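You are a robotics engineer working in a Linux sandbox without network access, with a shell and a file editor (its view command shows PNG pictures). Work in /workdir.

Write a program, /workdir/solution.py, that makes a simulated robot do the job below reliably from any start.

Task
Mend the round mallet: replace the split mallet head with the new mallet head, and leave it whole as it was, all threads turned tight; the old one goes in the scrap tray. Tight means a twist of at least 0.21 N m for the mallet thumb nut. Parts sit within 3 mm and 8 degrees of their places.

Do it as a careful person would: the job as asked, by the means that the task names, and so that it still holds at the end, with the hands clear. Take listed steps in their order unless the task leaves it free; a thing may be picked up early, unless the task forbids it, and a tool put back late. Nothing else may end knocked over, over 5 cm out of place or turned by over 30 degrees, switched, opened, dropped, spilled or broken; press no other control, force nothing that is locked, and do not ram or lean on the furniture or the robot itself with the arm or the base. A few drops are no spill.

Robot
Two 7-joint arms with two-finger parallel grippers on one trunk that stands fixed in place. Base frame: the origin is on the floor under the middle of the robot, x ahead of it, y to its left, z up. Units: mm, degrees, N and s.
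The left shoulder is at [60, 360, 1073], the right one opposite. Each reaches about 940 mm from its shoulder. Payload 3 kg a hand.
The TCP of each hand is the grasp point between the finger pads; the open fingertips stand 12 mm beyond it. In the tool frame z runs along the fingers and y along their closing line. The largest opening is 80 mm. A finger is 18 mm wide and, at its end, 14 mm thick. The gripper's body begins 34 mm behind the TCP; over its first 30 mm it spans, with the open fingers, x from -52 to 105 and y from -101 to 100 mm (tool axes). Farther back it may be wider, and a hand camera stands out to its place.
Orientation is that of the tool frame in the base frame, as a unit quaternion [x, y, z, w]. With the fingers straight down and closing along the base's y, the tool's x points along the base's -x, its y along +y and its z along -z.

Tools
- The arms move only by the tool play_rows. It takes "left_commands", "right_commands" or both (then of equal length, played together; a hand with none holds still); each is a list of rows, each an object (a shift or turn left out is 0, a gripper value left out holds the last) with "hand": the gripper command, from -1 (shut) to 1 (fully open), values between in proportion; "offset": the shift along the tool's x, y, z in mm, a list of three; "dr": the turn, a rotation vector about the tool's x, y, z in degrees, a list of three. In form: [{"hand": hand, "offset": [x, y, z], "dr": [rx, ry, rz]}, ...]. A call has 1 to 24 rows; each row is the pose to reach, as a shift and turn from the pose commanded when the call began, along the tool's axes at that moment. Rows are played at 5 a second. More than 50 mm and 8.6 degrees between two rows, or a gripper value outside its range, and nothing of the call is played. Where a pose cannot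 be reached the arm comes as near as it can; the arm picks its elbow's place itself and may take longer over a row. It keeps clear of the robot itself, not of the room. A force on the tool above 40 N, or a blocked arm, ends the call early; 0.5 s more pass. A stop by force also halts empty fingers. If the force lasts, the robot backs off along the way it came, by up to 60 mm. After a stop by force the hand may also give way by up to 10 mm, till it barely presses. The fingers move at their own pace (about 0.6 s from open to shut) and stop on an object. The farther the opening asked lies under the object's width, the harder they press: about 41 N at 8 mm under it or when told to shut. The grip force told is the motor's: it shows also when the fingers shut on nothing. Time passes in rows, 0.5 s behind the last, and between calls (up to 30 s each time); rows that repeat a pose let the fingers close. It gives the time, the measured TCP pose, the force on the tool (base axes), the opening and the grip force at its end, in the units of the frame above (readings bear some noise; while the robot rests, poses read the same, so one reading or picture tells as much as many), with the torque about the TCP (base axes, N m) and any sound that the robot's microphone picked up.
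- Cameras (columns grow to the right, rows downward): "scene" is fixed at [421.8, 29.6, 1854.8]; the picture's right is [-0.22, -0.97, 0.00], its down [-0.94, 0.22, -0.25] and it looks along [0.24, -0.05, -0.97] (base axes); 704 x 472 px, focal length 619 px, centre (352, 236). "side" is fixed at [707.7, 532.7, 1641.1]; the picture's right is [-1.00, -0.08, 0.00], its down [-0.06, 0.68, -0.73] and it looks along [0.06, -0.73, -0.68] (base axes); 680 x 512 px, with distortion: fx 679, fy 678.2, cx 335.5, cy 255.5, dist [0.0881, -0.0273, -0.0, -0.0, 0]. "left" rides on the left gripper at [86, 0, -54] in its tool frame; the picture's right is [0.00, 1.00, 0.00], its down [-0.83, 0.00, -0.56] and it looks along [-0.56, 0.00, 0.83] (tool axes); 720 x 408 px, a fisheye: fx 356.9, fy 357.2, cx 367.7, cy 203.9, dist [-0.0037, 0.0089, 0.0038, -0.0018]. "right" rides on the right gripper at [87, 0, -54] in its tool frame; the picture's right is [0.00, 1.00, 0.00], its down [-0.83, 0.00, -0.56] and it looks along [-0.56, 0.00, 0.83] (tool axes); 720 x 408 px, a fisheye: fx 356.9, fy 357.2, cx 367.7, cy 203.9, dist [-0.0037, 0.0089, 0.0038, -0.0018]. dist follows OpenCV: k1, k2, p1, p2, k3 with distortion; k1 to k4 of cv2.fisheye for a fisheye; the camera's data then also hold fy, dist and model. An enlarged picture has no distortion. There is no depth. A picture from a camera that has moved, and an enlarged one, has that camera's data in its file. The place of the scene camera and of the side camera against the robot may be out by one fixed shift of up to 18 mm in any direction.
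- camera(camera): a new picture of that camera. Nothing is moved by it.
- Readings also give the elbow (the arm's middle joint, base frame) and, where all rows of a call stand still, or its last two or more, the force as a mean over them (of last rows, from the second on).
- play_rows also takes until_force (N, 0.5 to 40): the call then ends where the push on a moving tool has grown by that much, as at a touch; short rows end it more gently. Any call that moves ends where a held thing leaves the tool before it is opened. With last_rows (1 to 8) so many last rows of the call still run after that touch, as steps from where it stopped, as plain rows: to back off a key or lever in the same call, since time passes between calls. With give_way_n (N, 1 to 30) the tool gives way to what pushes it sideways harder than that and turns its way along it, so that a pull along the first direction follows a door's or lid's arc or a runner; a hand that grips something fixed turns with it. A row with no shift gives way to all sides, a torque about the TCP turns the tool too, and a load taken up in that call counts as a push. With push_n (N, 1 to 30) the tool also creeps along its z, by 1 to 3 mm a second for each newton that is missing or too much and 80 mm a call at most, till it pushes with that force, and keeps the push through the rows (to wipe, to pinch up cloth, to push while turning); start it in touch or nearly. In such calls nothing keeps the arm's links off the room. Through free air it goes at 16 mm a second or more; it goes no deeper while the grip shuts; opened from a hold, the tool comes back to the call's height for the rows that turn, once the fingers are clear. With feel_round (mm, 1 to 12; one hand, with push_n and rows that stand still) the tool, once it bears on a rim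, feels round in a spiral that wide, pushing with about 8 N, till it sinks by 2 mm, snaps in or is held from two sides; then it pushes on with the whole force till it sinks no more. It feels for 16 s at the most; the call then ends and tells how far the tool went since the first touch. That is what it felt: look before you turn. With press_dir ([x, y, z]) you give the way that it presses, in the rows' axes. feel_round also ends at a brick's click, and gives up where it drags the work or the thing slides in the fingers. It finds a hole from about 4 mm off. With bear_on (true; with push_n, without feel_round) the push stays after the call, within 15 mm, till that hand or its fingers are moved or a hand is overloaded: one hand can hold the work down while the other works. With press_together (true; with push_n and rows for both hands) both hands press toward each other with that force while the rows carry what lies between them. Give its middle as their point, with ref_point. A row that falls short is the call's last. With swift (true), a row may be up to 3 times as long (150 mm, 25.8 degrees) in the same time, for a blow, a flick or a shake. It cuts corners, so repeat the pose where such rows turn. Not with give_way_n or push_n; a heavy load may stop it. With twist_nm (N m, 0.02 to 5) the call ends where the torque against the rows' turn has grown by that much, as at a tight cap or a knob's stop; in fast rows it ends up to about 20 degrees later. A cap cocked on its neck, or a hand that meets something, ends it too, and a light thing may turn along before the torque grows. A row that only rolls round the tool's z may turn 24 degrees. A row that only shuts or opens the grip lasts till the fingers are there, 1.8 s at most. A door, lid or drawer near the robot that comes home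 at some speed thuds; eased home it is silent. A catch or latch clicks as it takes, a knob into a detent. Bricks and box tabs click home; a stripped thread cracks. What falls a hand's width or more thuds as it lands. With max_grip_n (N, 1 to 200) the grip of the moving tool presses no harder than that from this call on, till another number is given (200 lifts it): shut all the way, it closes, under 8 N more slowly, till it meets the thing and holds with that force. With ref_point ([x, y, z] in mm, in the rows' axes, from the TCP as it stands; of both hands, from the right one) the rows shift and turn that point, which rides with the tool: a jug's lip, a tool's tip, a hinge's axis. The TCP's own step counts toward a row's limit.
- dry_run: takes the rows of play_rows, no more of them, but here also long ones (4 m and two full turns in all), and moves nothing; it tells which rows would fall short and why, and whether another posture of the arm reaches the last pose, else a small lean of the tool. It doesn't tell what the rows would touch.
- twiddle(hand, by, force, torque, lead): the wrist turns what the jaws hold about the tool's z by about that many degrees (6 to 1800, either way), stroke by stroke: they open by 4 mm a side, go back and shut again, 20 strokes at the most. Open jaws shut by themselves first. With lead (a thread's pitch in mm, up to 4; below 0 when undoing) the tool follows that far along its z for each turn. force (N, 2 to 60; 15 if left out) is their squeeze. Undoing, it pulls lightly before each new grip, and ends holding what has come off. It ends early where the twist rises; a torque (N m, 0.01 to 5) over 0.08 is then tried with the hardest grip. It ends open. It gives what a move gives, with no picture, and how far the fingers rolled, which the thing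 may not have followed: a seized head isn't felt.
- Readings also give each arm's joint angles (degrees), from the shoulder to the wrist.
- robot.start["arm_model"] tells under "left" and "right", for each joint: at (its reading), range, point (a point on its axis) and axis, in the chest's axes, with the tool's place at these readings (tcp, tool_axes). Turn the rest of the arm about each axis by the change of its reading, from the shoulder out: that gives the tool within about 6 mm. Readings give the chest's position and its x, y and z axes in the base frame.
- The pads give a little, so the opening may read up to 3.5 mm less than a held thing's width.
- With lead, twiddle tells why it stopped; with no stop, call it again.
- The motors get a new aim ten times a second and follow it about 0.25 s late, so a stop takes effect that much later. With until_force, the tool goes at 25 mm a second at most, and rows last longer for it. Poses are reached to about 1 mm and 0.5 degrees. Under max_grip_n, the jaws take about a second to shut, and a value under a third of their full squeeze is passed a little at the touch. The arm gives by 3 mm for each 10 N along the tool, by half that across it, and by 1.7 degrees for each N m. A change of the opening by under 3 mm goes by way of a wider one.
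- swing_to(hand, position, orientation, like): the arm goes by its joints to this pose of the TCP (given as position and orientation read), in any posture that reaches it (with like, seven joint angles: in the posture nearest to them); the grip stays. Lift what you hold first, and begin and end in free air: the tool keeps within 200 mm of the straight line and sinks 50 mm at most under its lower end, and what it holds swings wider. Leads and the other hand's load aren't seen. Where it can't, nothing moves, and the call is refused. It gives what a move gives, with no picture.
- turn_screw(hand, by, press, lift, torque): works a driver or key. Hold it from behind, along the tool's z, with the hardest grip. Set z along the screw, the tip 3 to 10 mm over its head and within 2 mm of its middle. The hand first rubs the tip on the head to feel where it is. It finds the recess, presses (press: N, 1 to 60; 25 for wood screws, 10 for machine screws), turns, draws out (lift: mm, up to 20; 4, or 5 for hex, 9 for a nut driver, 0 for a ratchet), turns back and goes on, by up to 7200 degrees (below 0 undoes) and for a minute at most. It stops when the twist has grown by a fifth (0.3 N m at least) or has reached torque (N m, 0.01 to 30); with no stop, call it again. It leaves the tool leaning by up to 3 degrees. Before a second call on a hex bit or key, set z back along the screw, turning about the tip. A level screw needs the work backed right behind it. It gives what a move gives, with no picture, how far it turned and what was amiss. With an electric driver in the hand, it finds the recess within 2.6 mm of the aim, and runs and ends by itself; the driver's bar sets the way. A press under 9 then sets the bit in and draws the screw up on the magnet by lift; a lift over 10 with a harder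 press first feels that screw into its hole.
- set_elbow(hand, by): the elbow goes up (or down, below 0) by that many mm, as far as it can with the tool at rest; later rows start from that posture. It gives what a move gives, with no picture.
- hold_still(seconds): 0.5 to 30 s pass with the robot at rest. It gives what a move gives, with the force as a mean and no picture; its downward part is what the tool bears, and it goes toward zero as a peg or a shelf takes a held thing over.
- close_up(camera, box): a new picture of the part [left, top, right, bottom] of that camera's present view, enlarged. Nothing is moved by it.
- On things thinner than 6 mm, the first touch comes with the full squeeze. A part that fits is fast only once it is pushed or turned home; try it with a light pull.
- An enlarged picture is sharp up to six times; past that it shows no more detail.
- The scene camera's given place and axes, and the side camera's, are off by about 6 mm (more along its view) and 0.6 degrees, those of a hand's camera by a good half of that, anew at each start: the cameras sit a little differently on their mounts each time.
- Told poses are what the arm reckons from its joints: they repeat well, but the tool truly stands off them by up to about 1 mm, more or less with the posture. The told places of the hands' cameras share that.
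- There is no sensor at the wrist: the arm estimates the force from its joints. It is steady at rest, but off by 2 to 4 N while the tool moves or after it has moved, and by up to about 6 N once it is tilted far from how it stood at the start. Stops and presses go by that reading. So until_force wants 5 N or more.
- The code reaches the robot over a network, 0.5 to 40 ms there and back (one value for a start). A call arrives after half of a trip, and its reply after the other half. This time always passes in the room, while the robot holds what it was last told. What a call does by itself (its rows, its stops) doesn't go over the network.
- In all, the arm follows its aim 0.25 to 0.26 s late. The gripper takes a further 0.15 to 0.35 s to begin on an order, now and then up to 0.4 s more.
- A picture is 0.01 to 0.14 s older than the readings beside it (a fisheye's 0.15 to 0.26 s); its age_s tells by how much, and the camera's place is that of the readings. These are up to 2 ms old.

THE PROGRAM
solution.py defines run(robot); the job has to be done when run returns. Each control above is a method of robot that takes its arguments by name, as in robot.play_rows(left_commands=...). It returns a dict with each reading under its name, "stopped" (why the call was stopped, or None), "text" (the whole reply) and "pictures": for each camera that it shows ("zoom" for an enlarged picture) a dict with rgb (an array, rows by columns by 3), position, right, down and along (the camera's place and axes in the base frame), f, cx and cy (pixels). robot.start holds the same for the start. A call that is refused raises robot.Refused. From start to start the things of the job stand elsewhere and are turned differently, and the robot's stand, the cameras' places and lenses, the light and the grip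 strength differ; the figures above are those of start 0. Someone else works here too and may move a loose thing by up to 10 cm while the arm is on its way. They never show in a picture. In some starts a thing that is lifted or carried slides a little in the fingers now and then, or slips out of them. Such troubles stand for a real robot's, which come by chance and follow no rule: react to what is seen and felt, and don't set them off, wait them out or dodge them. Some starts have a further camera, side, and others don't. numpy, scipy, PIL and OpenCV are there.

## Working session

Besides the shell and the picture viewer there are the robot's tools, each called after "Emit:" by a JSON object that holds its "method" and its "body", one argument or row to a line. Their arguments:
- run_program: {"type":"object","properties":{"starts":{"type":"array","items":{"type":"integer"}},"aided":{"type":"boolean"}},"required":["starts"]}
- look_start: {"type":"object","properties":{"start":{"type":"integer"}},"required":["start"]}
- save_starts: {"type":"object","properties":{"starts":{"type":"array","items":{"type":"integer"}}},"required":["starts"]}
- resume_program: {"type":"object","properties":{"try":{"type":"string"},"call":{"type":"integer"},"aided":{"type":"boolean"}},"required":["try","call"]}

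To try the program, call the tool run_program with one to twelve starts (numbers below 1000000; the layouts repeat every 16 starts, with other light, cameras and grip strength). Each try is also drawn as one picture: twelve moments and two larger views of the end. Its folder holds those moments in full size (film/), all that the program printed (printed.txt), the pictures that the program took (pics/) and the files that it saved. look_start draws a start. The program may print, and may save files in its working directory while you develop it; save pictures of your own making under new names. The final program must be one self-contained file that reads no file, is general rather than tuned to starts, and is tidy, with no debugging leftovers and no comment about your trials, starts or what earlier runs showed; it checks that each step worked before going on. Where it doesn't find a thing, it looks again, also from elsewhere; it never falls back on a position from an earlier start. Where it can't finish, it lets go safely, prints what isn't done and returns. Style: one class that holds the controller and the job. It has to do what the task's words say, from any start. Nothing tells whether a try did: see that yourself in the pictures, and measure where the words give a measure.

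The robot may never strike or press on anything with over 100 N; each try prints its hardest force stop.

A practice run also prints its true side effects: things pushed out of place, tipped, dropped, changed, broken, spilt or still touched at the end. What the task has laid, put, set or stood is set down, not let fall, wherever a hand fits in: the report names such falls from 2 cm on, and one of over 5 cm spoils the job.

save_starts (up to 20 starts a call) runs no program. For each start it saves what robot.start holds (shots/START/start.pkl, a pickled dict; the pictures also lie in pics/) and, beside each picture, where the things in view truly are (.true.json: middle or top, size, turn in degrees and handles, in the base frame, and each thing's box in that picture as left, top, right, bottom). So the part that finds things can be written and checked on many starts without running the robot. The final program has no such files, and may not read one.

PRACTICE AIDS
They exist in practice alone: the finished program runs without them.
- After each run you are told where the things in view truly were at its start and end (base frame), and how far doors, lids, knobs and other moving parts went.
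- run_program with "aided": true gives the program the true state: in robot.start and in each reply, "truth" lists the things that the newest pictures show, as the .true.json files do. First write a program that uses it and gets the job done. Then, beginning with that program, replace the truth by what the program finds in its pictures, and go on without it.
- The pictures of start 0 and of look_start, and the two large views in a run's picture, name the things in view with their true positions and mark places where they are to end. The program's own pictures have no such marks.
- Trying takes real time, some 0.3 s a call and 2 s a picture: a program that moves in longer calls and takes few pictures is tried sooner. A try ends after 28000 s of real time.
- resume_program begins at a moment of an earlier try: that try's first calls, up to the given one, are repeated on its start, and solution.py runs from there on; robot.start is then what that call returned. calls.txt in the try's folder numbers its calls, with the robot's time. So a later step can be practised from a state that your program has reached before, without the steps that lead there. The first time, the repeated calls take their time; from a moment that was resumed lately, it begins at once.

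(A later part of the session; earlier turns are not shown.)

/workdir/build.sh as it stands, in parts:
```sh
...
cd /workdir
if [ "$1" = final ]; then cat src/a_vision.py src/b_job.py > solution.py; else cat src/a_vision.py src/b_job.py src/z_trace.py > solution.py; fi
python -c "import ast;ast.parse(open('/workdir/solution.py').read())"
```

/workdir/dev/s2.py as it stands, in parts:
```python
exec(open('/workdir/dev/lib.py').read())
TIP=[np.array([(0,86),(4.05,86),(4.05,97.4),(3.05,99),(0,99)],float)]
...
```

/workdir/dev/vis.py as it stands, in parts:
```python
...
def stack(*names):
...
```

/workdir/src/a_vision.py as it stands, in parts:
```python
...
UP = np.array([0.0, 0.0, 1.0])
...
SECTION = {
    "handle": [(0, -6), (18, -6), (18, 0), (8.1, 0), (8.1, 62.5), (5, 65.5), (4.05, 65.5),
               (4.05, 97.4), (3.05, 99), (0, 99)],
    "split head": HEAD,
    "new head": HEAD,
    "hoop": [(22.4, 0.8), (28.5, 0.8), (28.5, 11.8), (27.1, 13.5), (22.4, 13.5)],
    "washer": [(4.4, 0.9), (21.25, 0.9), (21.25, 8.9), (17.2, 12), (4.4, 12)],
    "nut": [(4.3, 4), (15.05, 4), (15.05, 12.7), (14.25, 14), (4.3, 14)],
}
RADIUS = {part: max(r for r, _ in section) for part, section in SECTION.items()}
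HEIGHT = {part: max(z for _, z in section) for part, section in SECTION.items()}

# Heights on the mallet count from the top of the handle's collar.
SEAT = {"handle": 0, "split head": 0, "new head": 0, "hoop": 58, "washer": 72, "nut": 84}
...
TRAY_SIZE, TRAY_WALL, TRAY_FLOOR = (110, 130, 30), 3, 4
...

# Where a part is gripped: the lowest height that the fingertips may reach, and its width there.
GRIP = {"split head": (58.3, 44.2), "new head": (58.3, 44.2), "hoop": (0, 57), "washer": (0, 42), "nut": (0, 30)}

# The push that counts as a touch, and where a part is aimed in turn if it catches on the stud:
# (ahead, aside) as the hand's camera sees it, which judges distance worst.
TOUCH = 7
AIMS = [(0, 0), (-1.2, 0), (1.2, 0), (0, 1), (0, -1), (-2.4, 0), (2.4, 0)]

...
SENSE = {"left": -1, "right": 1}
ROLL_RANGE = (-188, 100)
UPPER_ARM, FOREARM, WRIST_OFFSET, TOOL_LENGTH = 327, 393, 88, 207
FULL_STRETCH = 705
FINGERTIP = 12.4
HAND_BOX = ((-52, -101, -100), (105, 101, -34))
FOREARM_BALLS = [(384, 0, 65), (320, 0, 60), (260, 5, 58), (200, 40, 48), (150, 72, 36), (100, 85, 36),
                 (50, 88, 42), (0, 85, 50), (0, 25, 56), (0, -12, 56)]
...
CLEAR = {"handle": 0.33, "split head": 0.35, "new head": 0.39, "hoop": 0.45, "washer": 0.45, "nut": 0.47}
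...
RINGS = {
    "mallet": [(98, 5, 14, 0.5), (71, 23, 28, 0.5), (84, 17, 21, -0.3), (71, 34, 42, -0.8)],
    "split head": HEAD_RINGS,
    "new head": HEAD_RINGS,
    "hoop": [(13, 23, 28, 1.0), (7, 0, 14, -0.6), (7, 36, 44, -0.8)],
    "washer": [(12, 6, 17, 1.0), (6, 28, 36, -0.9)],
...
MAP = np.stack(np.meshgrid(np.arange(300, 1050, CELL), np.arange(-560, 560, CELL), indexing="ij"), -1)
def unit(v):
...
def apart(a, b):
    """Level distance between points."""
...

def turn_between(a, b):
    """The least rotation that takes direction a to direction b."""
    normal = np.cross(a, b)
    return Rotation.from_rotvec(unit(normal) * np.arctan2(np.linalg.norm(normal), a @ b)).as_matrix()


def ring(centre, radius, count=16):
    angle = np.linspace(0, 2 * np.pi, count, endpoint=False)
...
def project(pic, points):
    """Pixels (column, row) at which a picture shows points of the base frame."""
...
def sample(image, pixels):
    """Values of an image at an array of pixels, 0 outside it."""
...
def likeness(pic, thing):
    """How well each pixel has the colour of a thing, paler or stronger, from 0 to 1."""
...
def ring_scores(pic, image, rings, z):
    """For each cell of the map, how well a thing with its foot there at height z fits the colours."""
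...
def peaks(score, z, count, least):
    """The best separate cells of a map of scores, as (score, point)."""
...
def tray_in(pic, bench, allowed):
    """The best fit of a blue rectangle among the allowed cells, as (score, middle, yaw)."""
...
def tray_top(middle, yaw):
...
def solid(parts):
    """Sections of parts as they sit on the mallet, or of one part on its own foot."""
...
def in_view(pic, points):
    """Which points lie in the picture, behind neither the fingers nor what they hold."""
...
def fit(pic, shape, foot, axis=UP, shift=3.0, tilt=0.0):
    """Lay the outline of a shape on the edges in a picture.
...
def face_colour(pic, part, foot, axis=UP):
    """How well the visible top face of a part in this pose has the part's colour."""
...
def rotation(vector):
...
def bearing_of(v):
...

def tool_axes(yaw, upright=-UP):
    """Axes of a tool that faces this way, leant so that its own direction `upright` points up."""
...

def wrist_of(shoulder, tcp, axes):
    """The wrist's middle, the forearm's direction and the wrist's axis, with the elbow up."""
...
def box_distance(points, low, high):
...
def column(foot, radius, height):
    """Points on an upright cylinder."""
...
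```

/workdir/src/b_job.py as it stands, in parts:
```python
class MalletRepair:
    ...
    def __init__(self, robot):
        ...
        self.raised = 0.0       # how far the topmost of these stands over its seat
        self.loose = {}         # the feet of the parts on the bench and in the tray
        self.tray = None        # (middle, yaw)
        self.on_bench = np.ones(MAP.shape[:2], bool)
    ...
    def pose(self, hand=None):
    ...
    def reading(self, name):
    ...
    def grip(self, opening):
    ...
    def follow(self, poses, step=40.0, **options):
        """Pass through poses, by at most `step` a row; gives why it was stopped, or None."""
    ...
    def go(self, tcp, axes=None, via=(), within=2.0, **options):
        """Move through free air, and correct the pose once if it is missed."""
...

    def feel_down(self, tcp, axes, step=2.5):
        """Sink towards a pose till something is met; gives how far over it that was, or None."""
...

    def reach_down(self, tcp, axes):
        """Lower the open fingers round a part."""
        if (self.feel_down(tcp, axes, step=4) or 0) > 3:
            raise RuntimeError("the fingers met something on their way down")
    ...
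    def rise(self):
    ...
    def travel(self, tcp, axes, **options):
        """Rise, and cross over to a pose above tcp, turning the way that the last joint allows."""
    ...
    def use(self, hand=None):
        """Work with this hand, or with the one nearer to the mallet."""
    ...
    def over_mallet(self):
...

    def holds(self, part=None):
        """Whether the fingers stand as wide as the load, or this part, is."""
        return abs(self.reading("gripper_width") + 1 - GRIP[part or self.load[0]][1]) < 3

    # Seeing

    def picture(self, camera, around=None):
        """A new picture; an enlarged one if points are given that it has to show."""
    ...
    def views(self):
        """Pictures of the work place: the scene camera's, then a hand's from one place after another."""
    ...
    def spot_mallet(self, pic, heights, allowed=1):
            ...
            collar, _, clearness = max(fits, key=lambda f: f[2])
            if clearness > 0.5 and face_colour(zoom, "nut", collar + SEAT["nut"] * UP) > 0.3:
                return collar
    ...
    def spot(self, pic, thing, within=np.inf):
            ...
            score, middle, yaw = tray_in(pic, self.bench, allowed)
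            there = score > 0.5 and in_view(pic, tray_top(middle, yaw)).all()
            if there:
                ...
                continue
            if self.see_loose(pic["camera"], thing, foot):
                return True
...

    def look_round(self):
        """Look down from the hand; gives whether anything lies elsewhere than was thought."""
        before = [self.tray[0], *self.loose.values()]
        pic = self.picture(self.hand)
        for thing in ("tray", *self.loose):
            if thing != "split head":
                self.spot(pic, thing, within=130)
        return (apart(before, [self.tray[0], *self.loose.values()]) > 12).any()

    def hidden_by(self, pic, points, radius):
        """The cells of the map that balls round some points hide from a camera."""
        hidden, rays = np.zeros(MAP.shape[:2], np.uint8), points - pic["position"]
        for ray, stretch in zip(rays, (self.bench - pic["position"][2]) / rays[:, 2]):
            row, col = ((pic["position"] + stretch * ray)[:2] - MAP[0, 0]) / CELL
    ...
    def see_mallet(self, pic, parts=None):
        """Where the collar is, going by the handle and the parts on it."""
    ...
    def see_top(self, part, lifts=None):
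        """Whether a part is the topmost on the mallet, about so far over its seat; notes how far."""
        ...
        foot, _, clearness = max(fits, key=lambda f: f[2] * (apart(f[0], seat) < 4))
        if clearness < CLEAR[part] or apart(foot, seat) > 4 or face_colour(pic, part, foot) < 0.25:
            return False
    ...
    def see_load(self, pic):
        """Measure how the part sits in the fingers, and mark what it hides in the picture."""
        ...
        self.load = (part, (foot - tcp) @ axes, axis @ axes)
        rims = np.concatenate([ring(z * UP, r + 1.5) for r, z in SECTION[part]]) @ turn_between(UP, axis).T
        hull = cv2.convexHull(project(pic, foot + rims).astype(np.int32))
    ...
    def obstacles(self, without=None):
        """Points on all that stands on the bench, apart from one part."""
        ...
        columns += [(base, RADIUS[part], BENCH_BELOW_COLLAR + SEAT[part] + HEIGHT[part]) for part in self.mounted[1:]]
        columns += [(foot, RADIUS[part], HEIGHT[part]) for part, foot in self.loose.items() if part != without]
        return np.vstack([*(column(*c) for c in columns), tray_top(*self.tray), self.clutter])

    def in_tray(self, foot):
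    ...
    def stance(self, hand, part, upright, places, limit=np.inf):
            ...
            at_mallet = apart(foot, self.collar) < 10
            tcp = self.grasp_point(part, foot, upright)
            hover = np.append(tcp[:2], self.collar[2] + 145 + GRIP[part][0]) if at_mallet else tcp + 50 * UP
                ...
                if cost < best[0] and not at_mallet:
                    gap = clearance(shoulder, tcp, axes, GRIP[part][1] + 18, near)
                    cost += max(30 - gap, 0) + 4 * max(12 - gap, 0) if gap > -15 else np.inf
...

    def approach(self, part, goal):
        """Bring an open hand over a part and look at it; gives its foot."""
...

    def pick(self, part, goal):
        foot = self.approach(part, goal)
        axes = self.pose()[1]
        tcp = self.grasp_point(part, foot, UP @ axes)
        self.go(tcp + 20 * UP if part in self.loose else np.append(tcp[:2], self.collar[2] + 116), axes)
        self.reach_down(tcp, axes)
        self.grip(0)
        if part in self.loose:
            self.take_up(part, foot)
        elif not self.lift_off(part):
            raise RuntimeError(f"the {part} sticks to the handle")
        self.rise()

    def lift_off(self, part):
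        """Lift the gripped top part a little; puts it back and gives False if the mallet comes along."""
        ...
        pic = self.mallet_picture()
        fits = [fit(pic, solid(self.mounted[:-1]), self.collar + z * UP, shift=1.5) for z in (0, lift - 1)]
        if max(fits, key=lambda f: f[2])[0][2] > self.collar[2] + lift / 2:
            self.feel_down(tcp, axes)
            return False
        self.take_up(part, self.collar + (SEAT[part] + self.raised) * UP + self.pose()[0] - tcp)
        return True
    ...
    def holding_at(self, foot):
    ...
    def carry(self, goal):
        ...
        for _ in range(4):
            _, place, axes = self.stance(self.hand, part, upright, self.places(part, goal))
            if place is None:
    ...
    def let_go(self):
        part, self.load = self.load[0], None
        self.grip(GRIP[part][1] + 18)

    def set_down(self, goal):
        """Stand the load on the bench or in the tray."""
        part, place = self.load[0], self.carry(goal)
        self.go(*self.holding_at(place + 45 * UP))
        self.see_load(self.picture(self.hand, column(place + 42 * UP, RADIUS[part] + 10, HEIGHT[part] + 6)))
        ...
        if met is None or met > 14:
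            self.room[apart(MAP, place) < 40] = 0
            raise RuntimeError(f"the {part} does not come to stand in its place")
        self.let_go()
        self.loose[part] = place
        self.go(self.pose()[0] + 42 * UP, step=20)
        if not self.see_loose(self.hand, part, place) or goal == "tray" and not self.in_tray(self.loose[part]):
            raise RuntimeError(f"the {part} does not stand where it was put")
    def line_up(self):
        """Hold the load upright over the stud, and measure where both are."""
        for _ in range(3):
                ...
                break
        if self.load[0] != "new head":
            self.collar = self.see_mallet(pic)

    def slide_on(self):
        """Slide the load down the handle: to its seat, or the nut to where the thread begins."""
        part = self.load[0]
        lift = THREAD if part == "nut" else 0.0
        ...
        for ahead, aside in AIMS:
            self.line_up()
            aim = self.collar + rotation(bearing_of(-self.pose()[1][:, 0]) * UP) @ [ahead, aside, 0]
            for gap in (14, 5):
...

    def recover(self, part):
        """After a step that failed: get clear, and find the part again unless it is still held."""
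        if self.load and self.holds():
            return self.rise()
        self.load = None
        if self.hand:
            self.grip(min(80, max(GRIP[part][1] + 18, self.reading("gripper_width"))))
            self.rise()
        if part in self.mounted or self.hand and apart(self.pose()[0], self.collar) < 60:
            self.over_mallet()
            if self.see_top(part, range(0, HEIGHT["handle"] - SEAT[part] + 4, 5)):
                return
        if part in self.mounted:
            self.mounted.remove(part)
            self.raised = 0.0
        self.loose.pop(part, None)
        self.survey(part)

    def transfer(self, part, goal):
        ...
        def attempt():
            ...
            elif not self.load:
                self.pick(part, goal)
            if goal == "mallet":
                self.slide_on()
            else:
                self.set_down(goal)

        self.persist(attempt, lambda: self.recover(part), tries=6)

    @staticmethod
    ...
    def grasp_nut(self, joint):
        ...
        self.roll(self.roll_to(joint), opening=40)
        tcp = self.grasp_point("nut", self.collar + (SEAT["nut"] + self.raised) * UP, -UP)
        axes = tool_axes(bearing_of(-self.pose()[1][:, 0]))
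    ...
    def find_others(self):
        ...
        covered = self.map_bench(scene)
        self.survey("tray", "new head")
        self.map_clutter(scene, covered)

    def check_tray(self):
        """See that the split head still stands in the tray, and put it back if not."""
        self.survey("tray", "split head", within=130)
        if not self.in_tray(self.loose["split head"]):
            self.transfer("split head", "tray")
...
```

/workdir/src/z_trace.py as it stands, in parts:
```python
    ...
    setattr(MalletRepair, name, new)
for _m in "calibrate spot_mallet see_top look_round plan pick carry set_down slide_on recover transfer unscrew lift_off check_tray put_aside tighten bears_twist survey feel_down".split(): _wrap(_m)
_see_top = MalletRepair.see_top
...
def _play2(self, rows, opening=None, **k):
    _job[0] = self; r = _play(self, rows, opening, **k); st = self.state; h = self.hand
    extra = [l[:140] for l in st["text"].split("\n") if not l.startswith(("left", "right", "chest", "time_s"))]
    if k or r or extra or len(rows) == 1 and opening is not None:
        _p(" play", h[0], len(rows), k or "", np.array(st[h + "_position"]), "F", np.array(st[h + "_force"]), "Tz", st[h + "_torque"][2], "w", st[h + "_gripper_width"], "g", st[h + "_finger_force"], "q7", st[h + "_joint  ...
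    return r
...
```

```bash
cd /workdir && cp -r src src_v2 && cat > dev/ed.py <<'EOF'
import re
class Ed:
    def __init__(s,p): s.p=p; s.s=open(p).read()
    def rep(s,a,b,n=1):
        assert s.s.count(a)>=1 and (n==0 or s.s.count(a)==n), (s.s.count(a), a)
        s.s=s.s.replace(a,b)
    def method(s,name,new):
        m=re.search(r"(    @staticmethod\n)?    def %s\(.*?(?=\n\n    def |\n\n    @|\n\n    # |\n\n\ndef )"%name,s.s,re.S)
        assert m,name
        s.s=s.s[:m.start()]+new.strip("\n")+s.s[m.end():] if new else s.s[:m.start()-2]+s.s[m.end():]
    def func(s,name,new):
        m=re.search(r"^def %s\(.*?(?=\n\n\n|\n\Z)"%name,s.s,re.S|re.M)
        assert m,name
        s.s=s.s[:m.start()]+new.strip("\n")+s.s[m.end():]
    def save(s): open(s.p,'w').write(s.s)
EOF
python - <<'EOF'
import sys; sys.path.insert(0,'/workdir/dev')
from ed import Ed
a=Ed('src/a_vision.py')
a.rep('"nut": [(4.3, 4), (15.05, 4),','"nut": [(4.3, 0), (9, 0), (9, 4), (15.05, 4),')
a.rep('''HEIGHT = {part: max(z for _, z in section) for part, section in SECTION.items()}
''','''HEIGHT = {part: max(z for _, z in section) for part, section in SECTION.items()}
STUD_TIP = [np.array([(0, 86), (4.05, 86), *SECTION["handle"][-3:]], float)]
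''')
a.rep('''# Where a part is gripped: the lowest height that the fingertips may reach, and its width there.
GRIP = {"split head": (58.3, 44.2), "new head": (58.3, 44.2), "hoop": (0, 57), "washer": (0, 42), "nut": (0, 30)}
''','''# Where a part is gripped: the lowest height that the fingertips may reach, and its width there.
GRIP = {"split head": (58.3, 44.2), "new head": (58.3, 44.2), "hoop": (0, 57), "washer": (0, 42), "nut": (0, 30)}
OPENING = {part: 2 * RADIUS[part] + 18 for part in GRIP}
''')
a.rep("AIMS = [(0, 0), (-1.2, 0), (1.2, 0), (0, 1), (0, -1), (-2.4, 0), (2.4, 0)]",
      "AIMS = [(0, 0), (1.2, 0), (-1.2, 0), (0.6, 1), (-0.6, -1), (-0.6, 1), (0.6, -1), (2.4, 0), (-2.4, 0)]")
a.rep("ROLL_RANGE = (-188, 100)\n","ROLL_RANGE, EASY_ROLLS = (-188, 100), range(-165, 90, 15)\n")
a.rep("HAND_BOX = ((-52, -101, -100), (105, 101, -34))","HAND_BOX = ((-52, -101, -100), (105, 101, -34))\nELBOW_PLAY = 12")
a.func("tray_top",'''
def tray_points(middle, yaw):
    """Points on the tray's rim, and points under its floor."""
    steps = np.linspace(-0.5, 0.5, 9)
    points = np.array([(x, y, 1 if 0.5 in (abs(x), abs(y)) else -1) for x in steps for y in steps])
    return middle + points * TRAY_SIZE @ rotation(yaw * UP).T
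''')
a.func("face_colour",'''
def has_colour(pic, part, foot, axis=UP):
    """Whether the picture shows the part's colour where the part would be in this pose."""
    points = ring(HEIGHT[part] / 2 * UP, (SECTION[part][-1][0] + RADIUS[part]) / 2, 24)
    points = foot + points @ turn_between(UP, axis).T + 3 * UP
    points = points[in_view(pic, points)]
    return len(points) > 0 and sample(likeness(pic, part), project(pic, points)).mean() > 0.25


def lies(axis):
    return abs(axis[2]) < 0.6


def under(part, foot, axis):
    """The point under a part's middle that is level with its lowest edge."""
    radii, heights = np.transpose(SECTION[part])
    lowest = (heights * axis[2] - radii * np.linalg.norm(axis[:2])).min() if abs(axis[2]) < 1 else \\
        min(0, HEIGHT[part] * axis[2])
    return foot + np.append(axis[:2] * HEIGHT[part] / 2, lowest)


def grasp_point(part, foot, axis, upright):
    """The TCP at which to grip a part: the fingertips' lowest corner stays just clear of what is under it."""
    middle = foot + axis * HEIGHT[part] / 2
    if lies(axis):
        return middle
    return middle + (GRIP[part][0] - HEIGHT[part] / 2 + 1.5 - FINGERTIP * upright[2] + 9 * abs(upright[0])) * UP
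''')
a.func("turn_between",'''
def turn_between(a, b):
    """The least rotation that takes direction a to direction b."""
    normal = np.cross(a, b)
    hinge = unit(normal) if normal.any() else np.array([1.0, 0.0, 0.0])
    return Rotation.from_rotvec(hinge * np.arctan2(np.linalg.norm(normal), a @ b)).as_matrix()
''')
a.func("clearance",'''
def clearance(shoulder, tcp, axes, opening, points, bench):
    """The least distance from fingers, hand, wrist and forearm to any of the points, or hand to bench."""
    wrist, forearm, hinge = wrist_of(shoulder, tcp, axes)
    inward = hinge * np.sign(shoulder[1])
    balls = [(wrist + back * forearm + side * inward, radius + ELBOW_PLAY) for back, side, radius in FOREARM_BALLS]
    balls += [(tcp - back * axes[:, 2], 55) for back in (128, 170, 205, 245)]
    centres, radii = map(np.array, zip(*balls))
    local, span = (points - tcp) @ axes, opening / 2 + 24
    return min((cdist(points, centres) - radii).min(), box_distance(local, *HAND_BOX),
               box_distance(local, (-10, -span, -34), (10, span, FINGERTIP)),
               tcp[2] + (HAND_BOX * axes[2]).min(0).sum() - bench)
''')
a.save()

b=Ed('src/b_job.py')
b.rep('''        self.loose = {}         # the feet of the parts on the bench and in the tray
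''','''        self.loose = {}         # (foot, axis) of the parts on the bench and in the tray
        self.lost = None        # a part that may have fallen, and so may rest any way up
        self.missed = np.zeros(MAP.shape[:2])
''')
b.method("feel_down",'''
    def feel_to(self, tcp, axes, step=2.5):
        """Move slowly to a pose till something is met; gives how far short of it that was, or None."""
        stopped = self.follow([(tcp, axes)], step=step, until_force=TOUCH)
        if self.load and not self.holds():
            raise RuntimeError(f"the {self.load[0]} has left the fingers")
        return np.linalg.norm(self.pose()[0] - tcp) if stopped else None
''')
b.method("reach_down",'''
    def reach(self, tcp, axes):
        """Bring the open fingers round a part."""
        if (self.feel_to(tcp, axes, step=4) or 0) > 3:
            raise RuntimeError("the fingers met something on their way")
''')
b.rep("self.feel_down(","self.feel_to(",0); b.rep("self.reach_down(","self.reach(",0)
b.method("park",'''
    def rest_pose(self):
        """Aside, out of the other arm's way and the scene camera's view."""
        shoulder = self.shoulder[self.hand]
        return shoulder + [350, np.sign(shoulder[1]) * 160, 180], tool_axes(0)

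    def elbow_is_up(self):
        return abs(self.reading("joint angles")[2]) < 40

    def retreat(self):
        """Go to the rest pose, and there into the posture that the clearances assume."""
        tcp, axes = self.rest_pose()
        self.travel(tcp, axes, within=10)
        if not self.elbow_is_up():
            with suppress(self.robot.Refused):
                self.state = self.robot.swing_to(hand=self.hand, position=tcp.tolist(), like=REST_JOINTS,
                                                 orientation=Rotation.from_matrix(axes).as_quat().tolist())

    def park(self):
        if self.hand:
            self.retreat()
            self.hand = None
''')
b.method("holds",'''
    def holds(self, part=None):
        """Whether the fingers stand as wide as the load, or this part, is."""
        part = part or self.load[0]
        return GRIP[part][1] - 4 < self.reading("gripper_width") < 2 * RADIUS[part] + 2
''')
b.rep('''clearness > 0.5 and face_colour(zoom, "nut", collar + SEAT["nut"] * UP) > 0.3:''','''clearness > 0.5 and has_colour(zoom, "nut", collar + SEAT["nut"] * UP):''')
b.method("spot",'''
    def spot_tray(self, pic):
        """Look for the tray; a known place is given up only for a clear or a much better fit."""
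        allowed, enough = self.on_bench, 0.5
        if self.tray:
            off = apart(MAP, self.tray[0])
            allowed, enough = allowed & (off < 130), np.clip(tray_in(pic, self.bench, off < 8)[0] + 0.15, 0.5, 0.77)
        score, middle, yaw = tray_in(pic, self.bench, allowed)
        there = score > enough and in_view(pic, tray_points(middle, yaw)).all()
        if there:
            self.tray = (middle, yaw)
        return there

    def spot(self, pic, part):
        """Look for a loose part, near its place if that is known; gives whether it is there."""
        known = {other: under(other, *pose) for other, pose in self.loose.items()}
        place = known.pop(part, None)
        allowed = self.on_bench & (place is None or apart(MAP, place) < 130)
        allowed &= ~self.hidden_by(pic, self.collar + np.arange(0, HEIGHT["handle"], 10)[:, None] * UP, 18)
        scores = allowed * ring_scores(pic, likeness(pic, part), RINGS[part], self.bench) - 0.2 * self.missed
        for _, point in peaks(scores, self.bench, 4, 0.3):
            if place is not None and apart(point, place) < 10:
                return True
            if all(apart(point, known[other]) > RADIUS[other] for other in known) and \\
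                    self.see_loose(pic["camera"], part, point):
                return True
        return False
''')
b.method("see_loose",'''
    def see_loose(self, camera, part, point):
        """Place a part that rests about here exactly, from an enlarged picture."""
        pic = self.picture(camera, column(point, RADIUS[part] + 22, HEIGHT[part] + 4))
        guesses, tilt = [UP], 0
        if part == self.lost:
            guesses, tilt = [UP, -UP, *(ring(0, 1, 12) if "head" in part else [])], 8
        fits = [fit(pic, solid([part]), point - under(part, 0, axis), axis, (5, 5, 2.5), tilt) for axis in guesses]
        foot, axis, clearness = max(fits, key=lambda f: f[2] + 0.015 * f[1][2])
        if abs(axis[2]) > np.cos(np.radians(8)):
            foot, axis = foot + (axis - np.sign(axis[2]) * UP) * HEIGHT[part] / 2, np.sign(axis[2]) * UP
        point = under(part, foot, axis)
        gap = point[2] - self.bench - TRAY_FLOOR * self.in_tray(point)
        there = clearness > CLEAR[part] - 0.07 and abs(gap) < 12 and has_colour(pic, part, foot, axis)
        if there:
            ray = point - pic["position"]
            self.loose[part] = (foot - ray * gap / ray[2], axis)
        return there
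''')
b.method("survey",'''
    def survey(self, thing):
        """Find the tray or a loose part, looking from one place after another."""
        if not any(self.spot_tray(pic) if thing == "tray" else self.spot(pic, thing) for pic in self.views()):
            raise RuntimeError(f"the {thing} is nowhere to be seen")
''')
b.method("look_round",'''
    def look_round(self):
        """Look down from the hand; gives whether anything lies elsewhere than was thought."""
        def places():
            return [self.tray[0], *(foot for foot, _ in self.loose.values())]

        before, pic = places(), self.picture(self.hand)
        self.spot_tray(pic)
        for part in self.loose:
            if part != "split head" or part == self.lost:
                self.spot(pic, part)
        return (apart(before, places()) > 12).any()
''')
b.rep("if clearness < CLEAR[part] or apart(foot, seat) > 4 or face_colour(pic, part, foot) < 0.25:",
      "if clearness < CLEAR[part] or apart(foot, seat) > 4 or foot[2] < seat[2] - 4 or not has_colour(pic, part, foot):")
b.rep('''for part, foot in self.loose.items() if part != without]''','''for part, (foot, _) in self.loose.items() if part != without]''')
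b.rep("tray_top(*self.tray)","tray_points(*self.tray)")
b.method("stance",'''
    def stance(self, hand, part, axis, upright, places, limit=np.inf):
        """The best of some places to hold a part at, and the tool's axes there: (cost, foot, axes)."""
        shoulder, best = self.shoulder[hand], (limit, None, None)
        points, present = self.obstacles(part), self.state[hand + "_joint angles"][6]
        for place_cost, foot in places:
            at_mallet = apart(foot, self.collar) < 10
            tcp, bearing = grasp_point(part, foot, axis, upright), bearing_of(foot - shoulder)
            hover = np.append(tcp[:2], self.collar[2] + 145 + GRIP[part][0]) if at_mallet else tcp + 50 * UP
            if place_cost >= best[0] or np.linalg.norm(tcp - shoulder) > FULL_STRETCH + WRIST_OFFSET + TOOL_LENGTH:
                continue
            near, joints = points[apart(points, tcp) < 350], EASY_ROLLS
            if lies(axis):
                joint = (SENSE[hand] * (bearing - bearing_of(axis)) - ROLL_RANGE[0]) % 360 + ROLL_RANGE[0]
                joints = [joint] if joint < ROLL_RANGE[1] and abs(upright[0]) < 0.3 else []
            for cost, joint in sorted((place_cost + 0.03 * (abs(j - present) + abs(j + 40)), j) for j in joints):
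                if cost >= best[0]:
                    break
                axes = tool_axes(bearing - SENSE[hand] * joint, upright)
                stretch = np.linalg.norm(wrist_of(shoulder, hover, axes)[0] - shoulder)
                cost += 0.4 * max(stretch - 665, 0) if stretch < FULL_STRETCH else np.inf
                if cost < best[0] and not at_mallet:
                    gap = clearance(shoulder, tcp, axes, OPENING[part], near, self.bench)
                    cost += max(28 - gap, 0) + 4 * max(12 - gap, 0) if gap > 1 else np.inf
                if cost < best[0]:
                    best = (cost, foot, axes)
        return best
''')
b.method("plan",'''
    def plan(self, part, foot, axis, goal):
        """The hand, and its axes, that can best take a part from here and also bring it to its goal."""
        places, best = self.places(part, goal), (np.inf, None, None)
        for lean in (0, -8, 8, -15, 15, -22, 22, -30, 30):
            upright = rotation([0, -lean, 0]) @ -UP
            for hand in SENSE:
                cost = 0.8 * abs(lean) + 8 * (hand != self.hand) + 6 * (hand not in self.touched)
                cost, _, axes = self.stance(hand, part, axis, upright, [(cost, foot)], best[0])
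                if axes is not None and axis[2] > 0.6:
                    cost += self.stance(hand, part, UP, upright, places, min(best[0] - cost + 1, 200))[0]
                if cost < best[0]:
                    best = (cost, hand, axes)
        if best[1] is None:
            raise RuntimeError(f"no hand can get at the {part}")
        return best[1:]
''')
b.method("grasp_point",None)
b.method("approach",'''
    def where(self, part):
        """A part's foot and axis."""
        return self.loose.get(part) or (self.collar + (SEAT[part] + self.raised) * UP, UP)

    def approach(self, part, goal):
        """Bring an open hand over a part, and see that the part is where the hand is aimed."""
        for _ in range(6):
            foot, axis = self.where(part)
            hand, axes = self.plan(part, foot, axis, goal)
            if axis[2] < 0.6 and other_hand(hand) not in self.touched:
                self.use(other_hand(hand))
            self.use(hand)
            self.travel(grasp_point(part, foot, axis, UP @ axes), axes, opening=OPENING[part])
            if not self.elbow_is_up():
                self.retreat()
            elif part in self.mounted:
                if self.see_top(part):
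                    return
                break
            elif not self.look_round():
                self.go(grasp_point(part, *self.where(part), UP @ axes) + 42 * UP, axes, step=20)
                if not self.see_loose(hand, part, under(part, *self.where(part))):
                    self.missed += apart(MAP, foot) < 25
                    break
                if apart(self.where(part)[0], foot) < 6 and self.where(part)[1] @ axis > 0.98:
                    return
        raise RuntimeError(f"the {part} is not where it was")
''')
b.method("pick",'''
    def pick(self, part, goal):
        self.approach(part, goal)
        foot, axis = self.where(part)
        axes = self.pose()[1]
        tcp = grasp_point(part, foot, axis, UP @ axes)
        self.go(tcp + 28 * UP if part in self.loose else np.append(tcp[:2], self.collar[2] + 116), axes)
        self.reach(tcp, axes)
        self.grip(0)
        if part in self.loose:
            self.take_up(part, foot, axis)
        elif not self.lift_off(part):
            raise RuntimeError(f"the {part} sticks to the handle")
''')
b.rep('''        fits = [fit(pic, solid(self.mounted[:-1]), self.collar + z * UP, shift=1.5) for z in (0, lift - 1)]
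        if max(fits, key=lambda f: f[2])[0][2] > self.collar[2] + lift / 2:
''','''        stayed, came = (fit(pic, solid(self.mounted[:-1]), self.collar + z * UP, shift=1.5) for z in (0, lift - 1))
        if (came if came[2] > stayed[2] + 0.06 else stayed)[0][2] > self.collar[2] + lift / 2:
''')
b.rep("self.take_up(part, self.collar + (SEAT[part] + self.raised) * UP + self.pose()[0] - tcp)","self.take_up(part, self.where(part)[0] + self.pose()[0] - tcp, UP)")
b.method("take_up",'''
    def take_up(self, part, foot, axis):
        """Note that the shut fingers hold a part in this pose."""
        if not self.holds(part):
            raise RuntimeError(f"the fingers did not get the {part}")
        tcp, axes = self.pose()
        self.load = (part, (foot - tcp) @ axes, axis @ axes)
        self.forget(part)
        self.lost, self.missed[:] = None, 0

    def forget(self, part):
        self.loose.pop(part, None)
        if part in self.mounted:
            self.mounted.remove(part)
            self.raised = 0.0

    def hand_over(self):
        """Pass a load that is held by its side or its foot to the other hand, which takes it by its top."""
        giver, taker, part = self.hand, other_hand(self.hand), self.load[0]
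        across = np.array([0, np.sign(self.shoulder[taker][1]), 0])
        meeting = np.array([self.collar[0] + 50, 0, self.collar[2] + 250])
        self.travel(meeting - 40 * across, tool_axes(bearing_of(across)))
        upright_pose = self.pose()
        axes = frame(-UP, across)
        axes = turn_between(axes @ self.load[2], across) @ axes
        try:
            self.go(meeting - axes @ self.load[1], axes)
            self.see_load(self.picture(giver, column(meeting - 45 * UP, HEIGHT[part] + 20, 90)))
            self.take_over(taker, -UP if "head" in part else np.array([-1.0, 0, 0]))
        finally:
            tcp, axes = upright_pose
            self.go(tcp, axes if self.hand == giver else tool_axes(0), within=20)

    def take_over(self, taker, camera_side):
        """Grip what the hand at work holds out; whichever hand then is empty goes to its rest pose."""
        giver, load = self.hand, self.load
        tcp, axes = self.pose()
        part, foot, axis = load[0], tcp + axes @ load[1], axes @ load[2]
        tcp, axes = foot + (GRIP[part][0] + 1.5 + FINGERTIP) * axis, frame(camera_side, -axis)
        self.hand, self.load = taker, None
        try:
            self.go(tcp + 110 * axis, axes, opening=OPENING[part])
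            self.go(tcp + 30 * axis, axes, step=20)
            self.reach(tcp, axes)
            self.grip(0)
            self.take_up(part, foot, axis)
        finally:
            self.hand, holder = (giver, taker) if self.load else (taker, giver)
            self.load = self.load or load
            self.grip(OPENING[part])
            tcp, axes = self.pose()
            self.go(tcp - 80 * axes[:, 2], within=20, step=20)
            self.go(*self.rest_pose(), within=20)
            self.hand = holder
''')
b.rep("_, place, axes = self.stance(self.hand, part, upright, self.places(part, goal))","_, place, axes = self.stance(self.hand, part, UP, upright, self.places(part, goal))")
b.rep("self.grip(GRIP[part][1] + 18)","self.grip(OPENING[part])")
b.rep("self.go(*self.holding_at(place + 45 * UP))","self.go(*self.holding_at(place + 45 * UP), step=20)")
b.rep('''            self.room[apart(MAP, place) < 40] = 0
''','''            self.room[apart(MAP, place) < 40] = 0
            if goal == "tray":
                self.retreat()
                self.spot_tray(self.picture("scene"))
''')
b.rep("        self.loose[part] = place\n","        self.loose[part] = (place, UP)\n")
b.rep("not self.in_tray(self.loose[part]):","not self.in_tray(self.loose[part][0]):")
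b.rep('''        """Hold the load upright over the stud, and measure where both are."""''','''        """Hold the load upright over the stud and measure both; gives the collar as the stud's tip has it."""''')
b.rep('''        if self.load[0] != "new head":
            self.collar = self.see_mallet(pic)
''','''        if self.load[0] != "new head":
            self.collar = self.see_mallet(pic)
        if self.load[0] in ("washer", "nut"):
            return fit(pic, STUD_TIP, self.collar, shift=(1, 1, 0))[0]
        return self.collar
''')
b.rep('''            self.line_up()
            aim = self.collar + rotation''','''            aim = self.line_up() + rotation''')
b.method("recover",'''
    def recover(self, part):
        """After a step that failed: get clear, and find the part again unless it is still held."""
        if self.load and self.holds():
            return self.rise()
        self.load = None
        if self.hand:
            self.grip(min(80, max(OPENING[part], self.reading("gripper_width"))))
            self.rise()
        if part in self.mounted or self.hand and apart(self.pose()[0], self.collar) < 100:
            self.over_mallet()
            if self.see_top(part, range(0, HEIGHT["handle"] - SEAT[part] + 4, 5)):
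                self.loose.pop(part, None)
                return
        self.forget(part)
        self.lost = part
        self.survey(part)
''')
b.rep('''                self.pick(part, goal)
            if goal == "mallet":
''','''                self.pick(part, goal)
            if self.load[2][2] > -0.7:
                self.hand_over()
            if self.stance(self.hand, part, UP, self.load[2], self.places(part, goal))[1] is None:
                self.set_down("bench")
                self.pick(part, goal)
            if goal == "mallet":
''')
b.rep('''tcp = self.grasp_point("nut", self.collar + (SEAT["nut"] + self.raised) * UP, -UP)''','''tcp = grasp_point("nut", *self.where("nut"), -UP)''')
b.rep('''        self.survey("tray", "new head")
''','''        self.survey("tray")
        self.survey("new head")
''')
b.rep('''        self.survey("tray", "split head", within=130)
        if not self.in_tray(self.loose["split head"]):''','''        self.survey("split head")
        self.spot_tray(self.picture("scene"))
        if not self.in_tray(self.loose["split head"][0]):''')
b.save()

a=Ed('src/a_vision.py')
a.rep("ELBOW_PLAY = 12","ELBOW_PLAY = 12\nREST_JOINTS = [-10, -32, -10, 122, -5, 89, -18]")
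a.rep('''def tool_axes(''','''def other_hand(hand):
    return "left" if hand == "right" else "right"


def frame(x, z):
    """Axes with this z, and their x as near to this one as can be."""
    y = unit(np.cross(z, x))
    return np.stack([np.cross(y, z), y, z], -1)


def tool_axes(''')
a.save()
t=Ed('src/z_trace.py')
t.rep("survey feel_down","survey feel_to hand_over see_loose")
t.rep('''"q7", st[h + "_joint angles"][6], extra or "")''','''"q", np.round(st[h + "_joint angles"]).astype(int), extra or "")''')
t.rep('''if not l.startswith(("left", "right", "chest", "time_s"))]''','''if not l.startswith(("left", "right", "chest", "time_s", "stops so", "hardest", "stopped in row")) or l.startswith("stopped") and "as was asked" not in l]''')
t.rep('''    if k or r or extra or len(rows) == 1 and opening is not None:''','''    if k or r or extra or len(rows) == 1 and opening is not None or abs(st[h + "_joint angles"][2]) > 40:''')
t.save()
EOF
./build.sh; grep -n "GRIP\[part\]\[1\]\|face_colour\|self.grasp_point\|within=130" solution.py
```

```text
594:        return GRIP[part][1] - 4 < self.reading("gripper_width") < 2 * RADIUS[part] + 2
```

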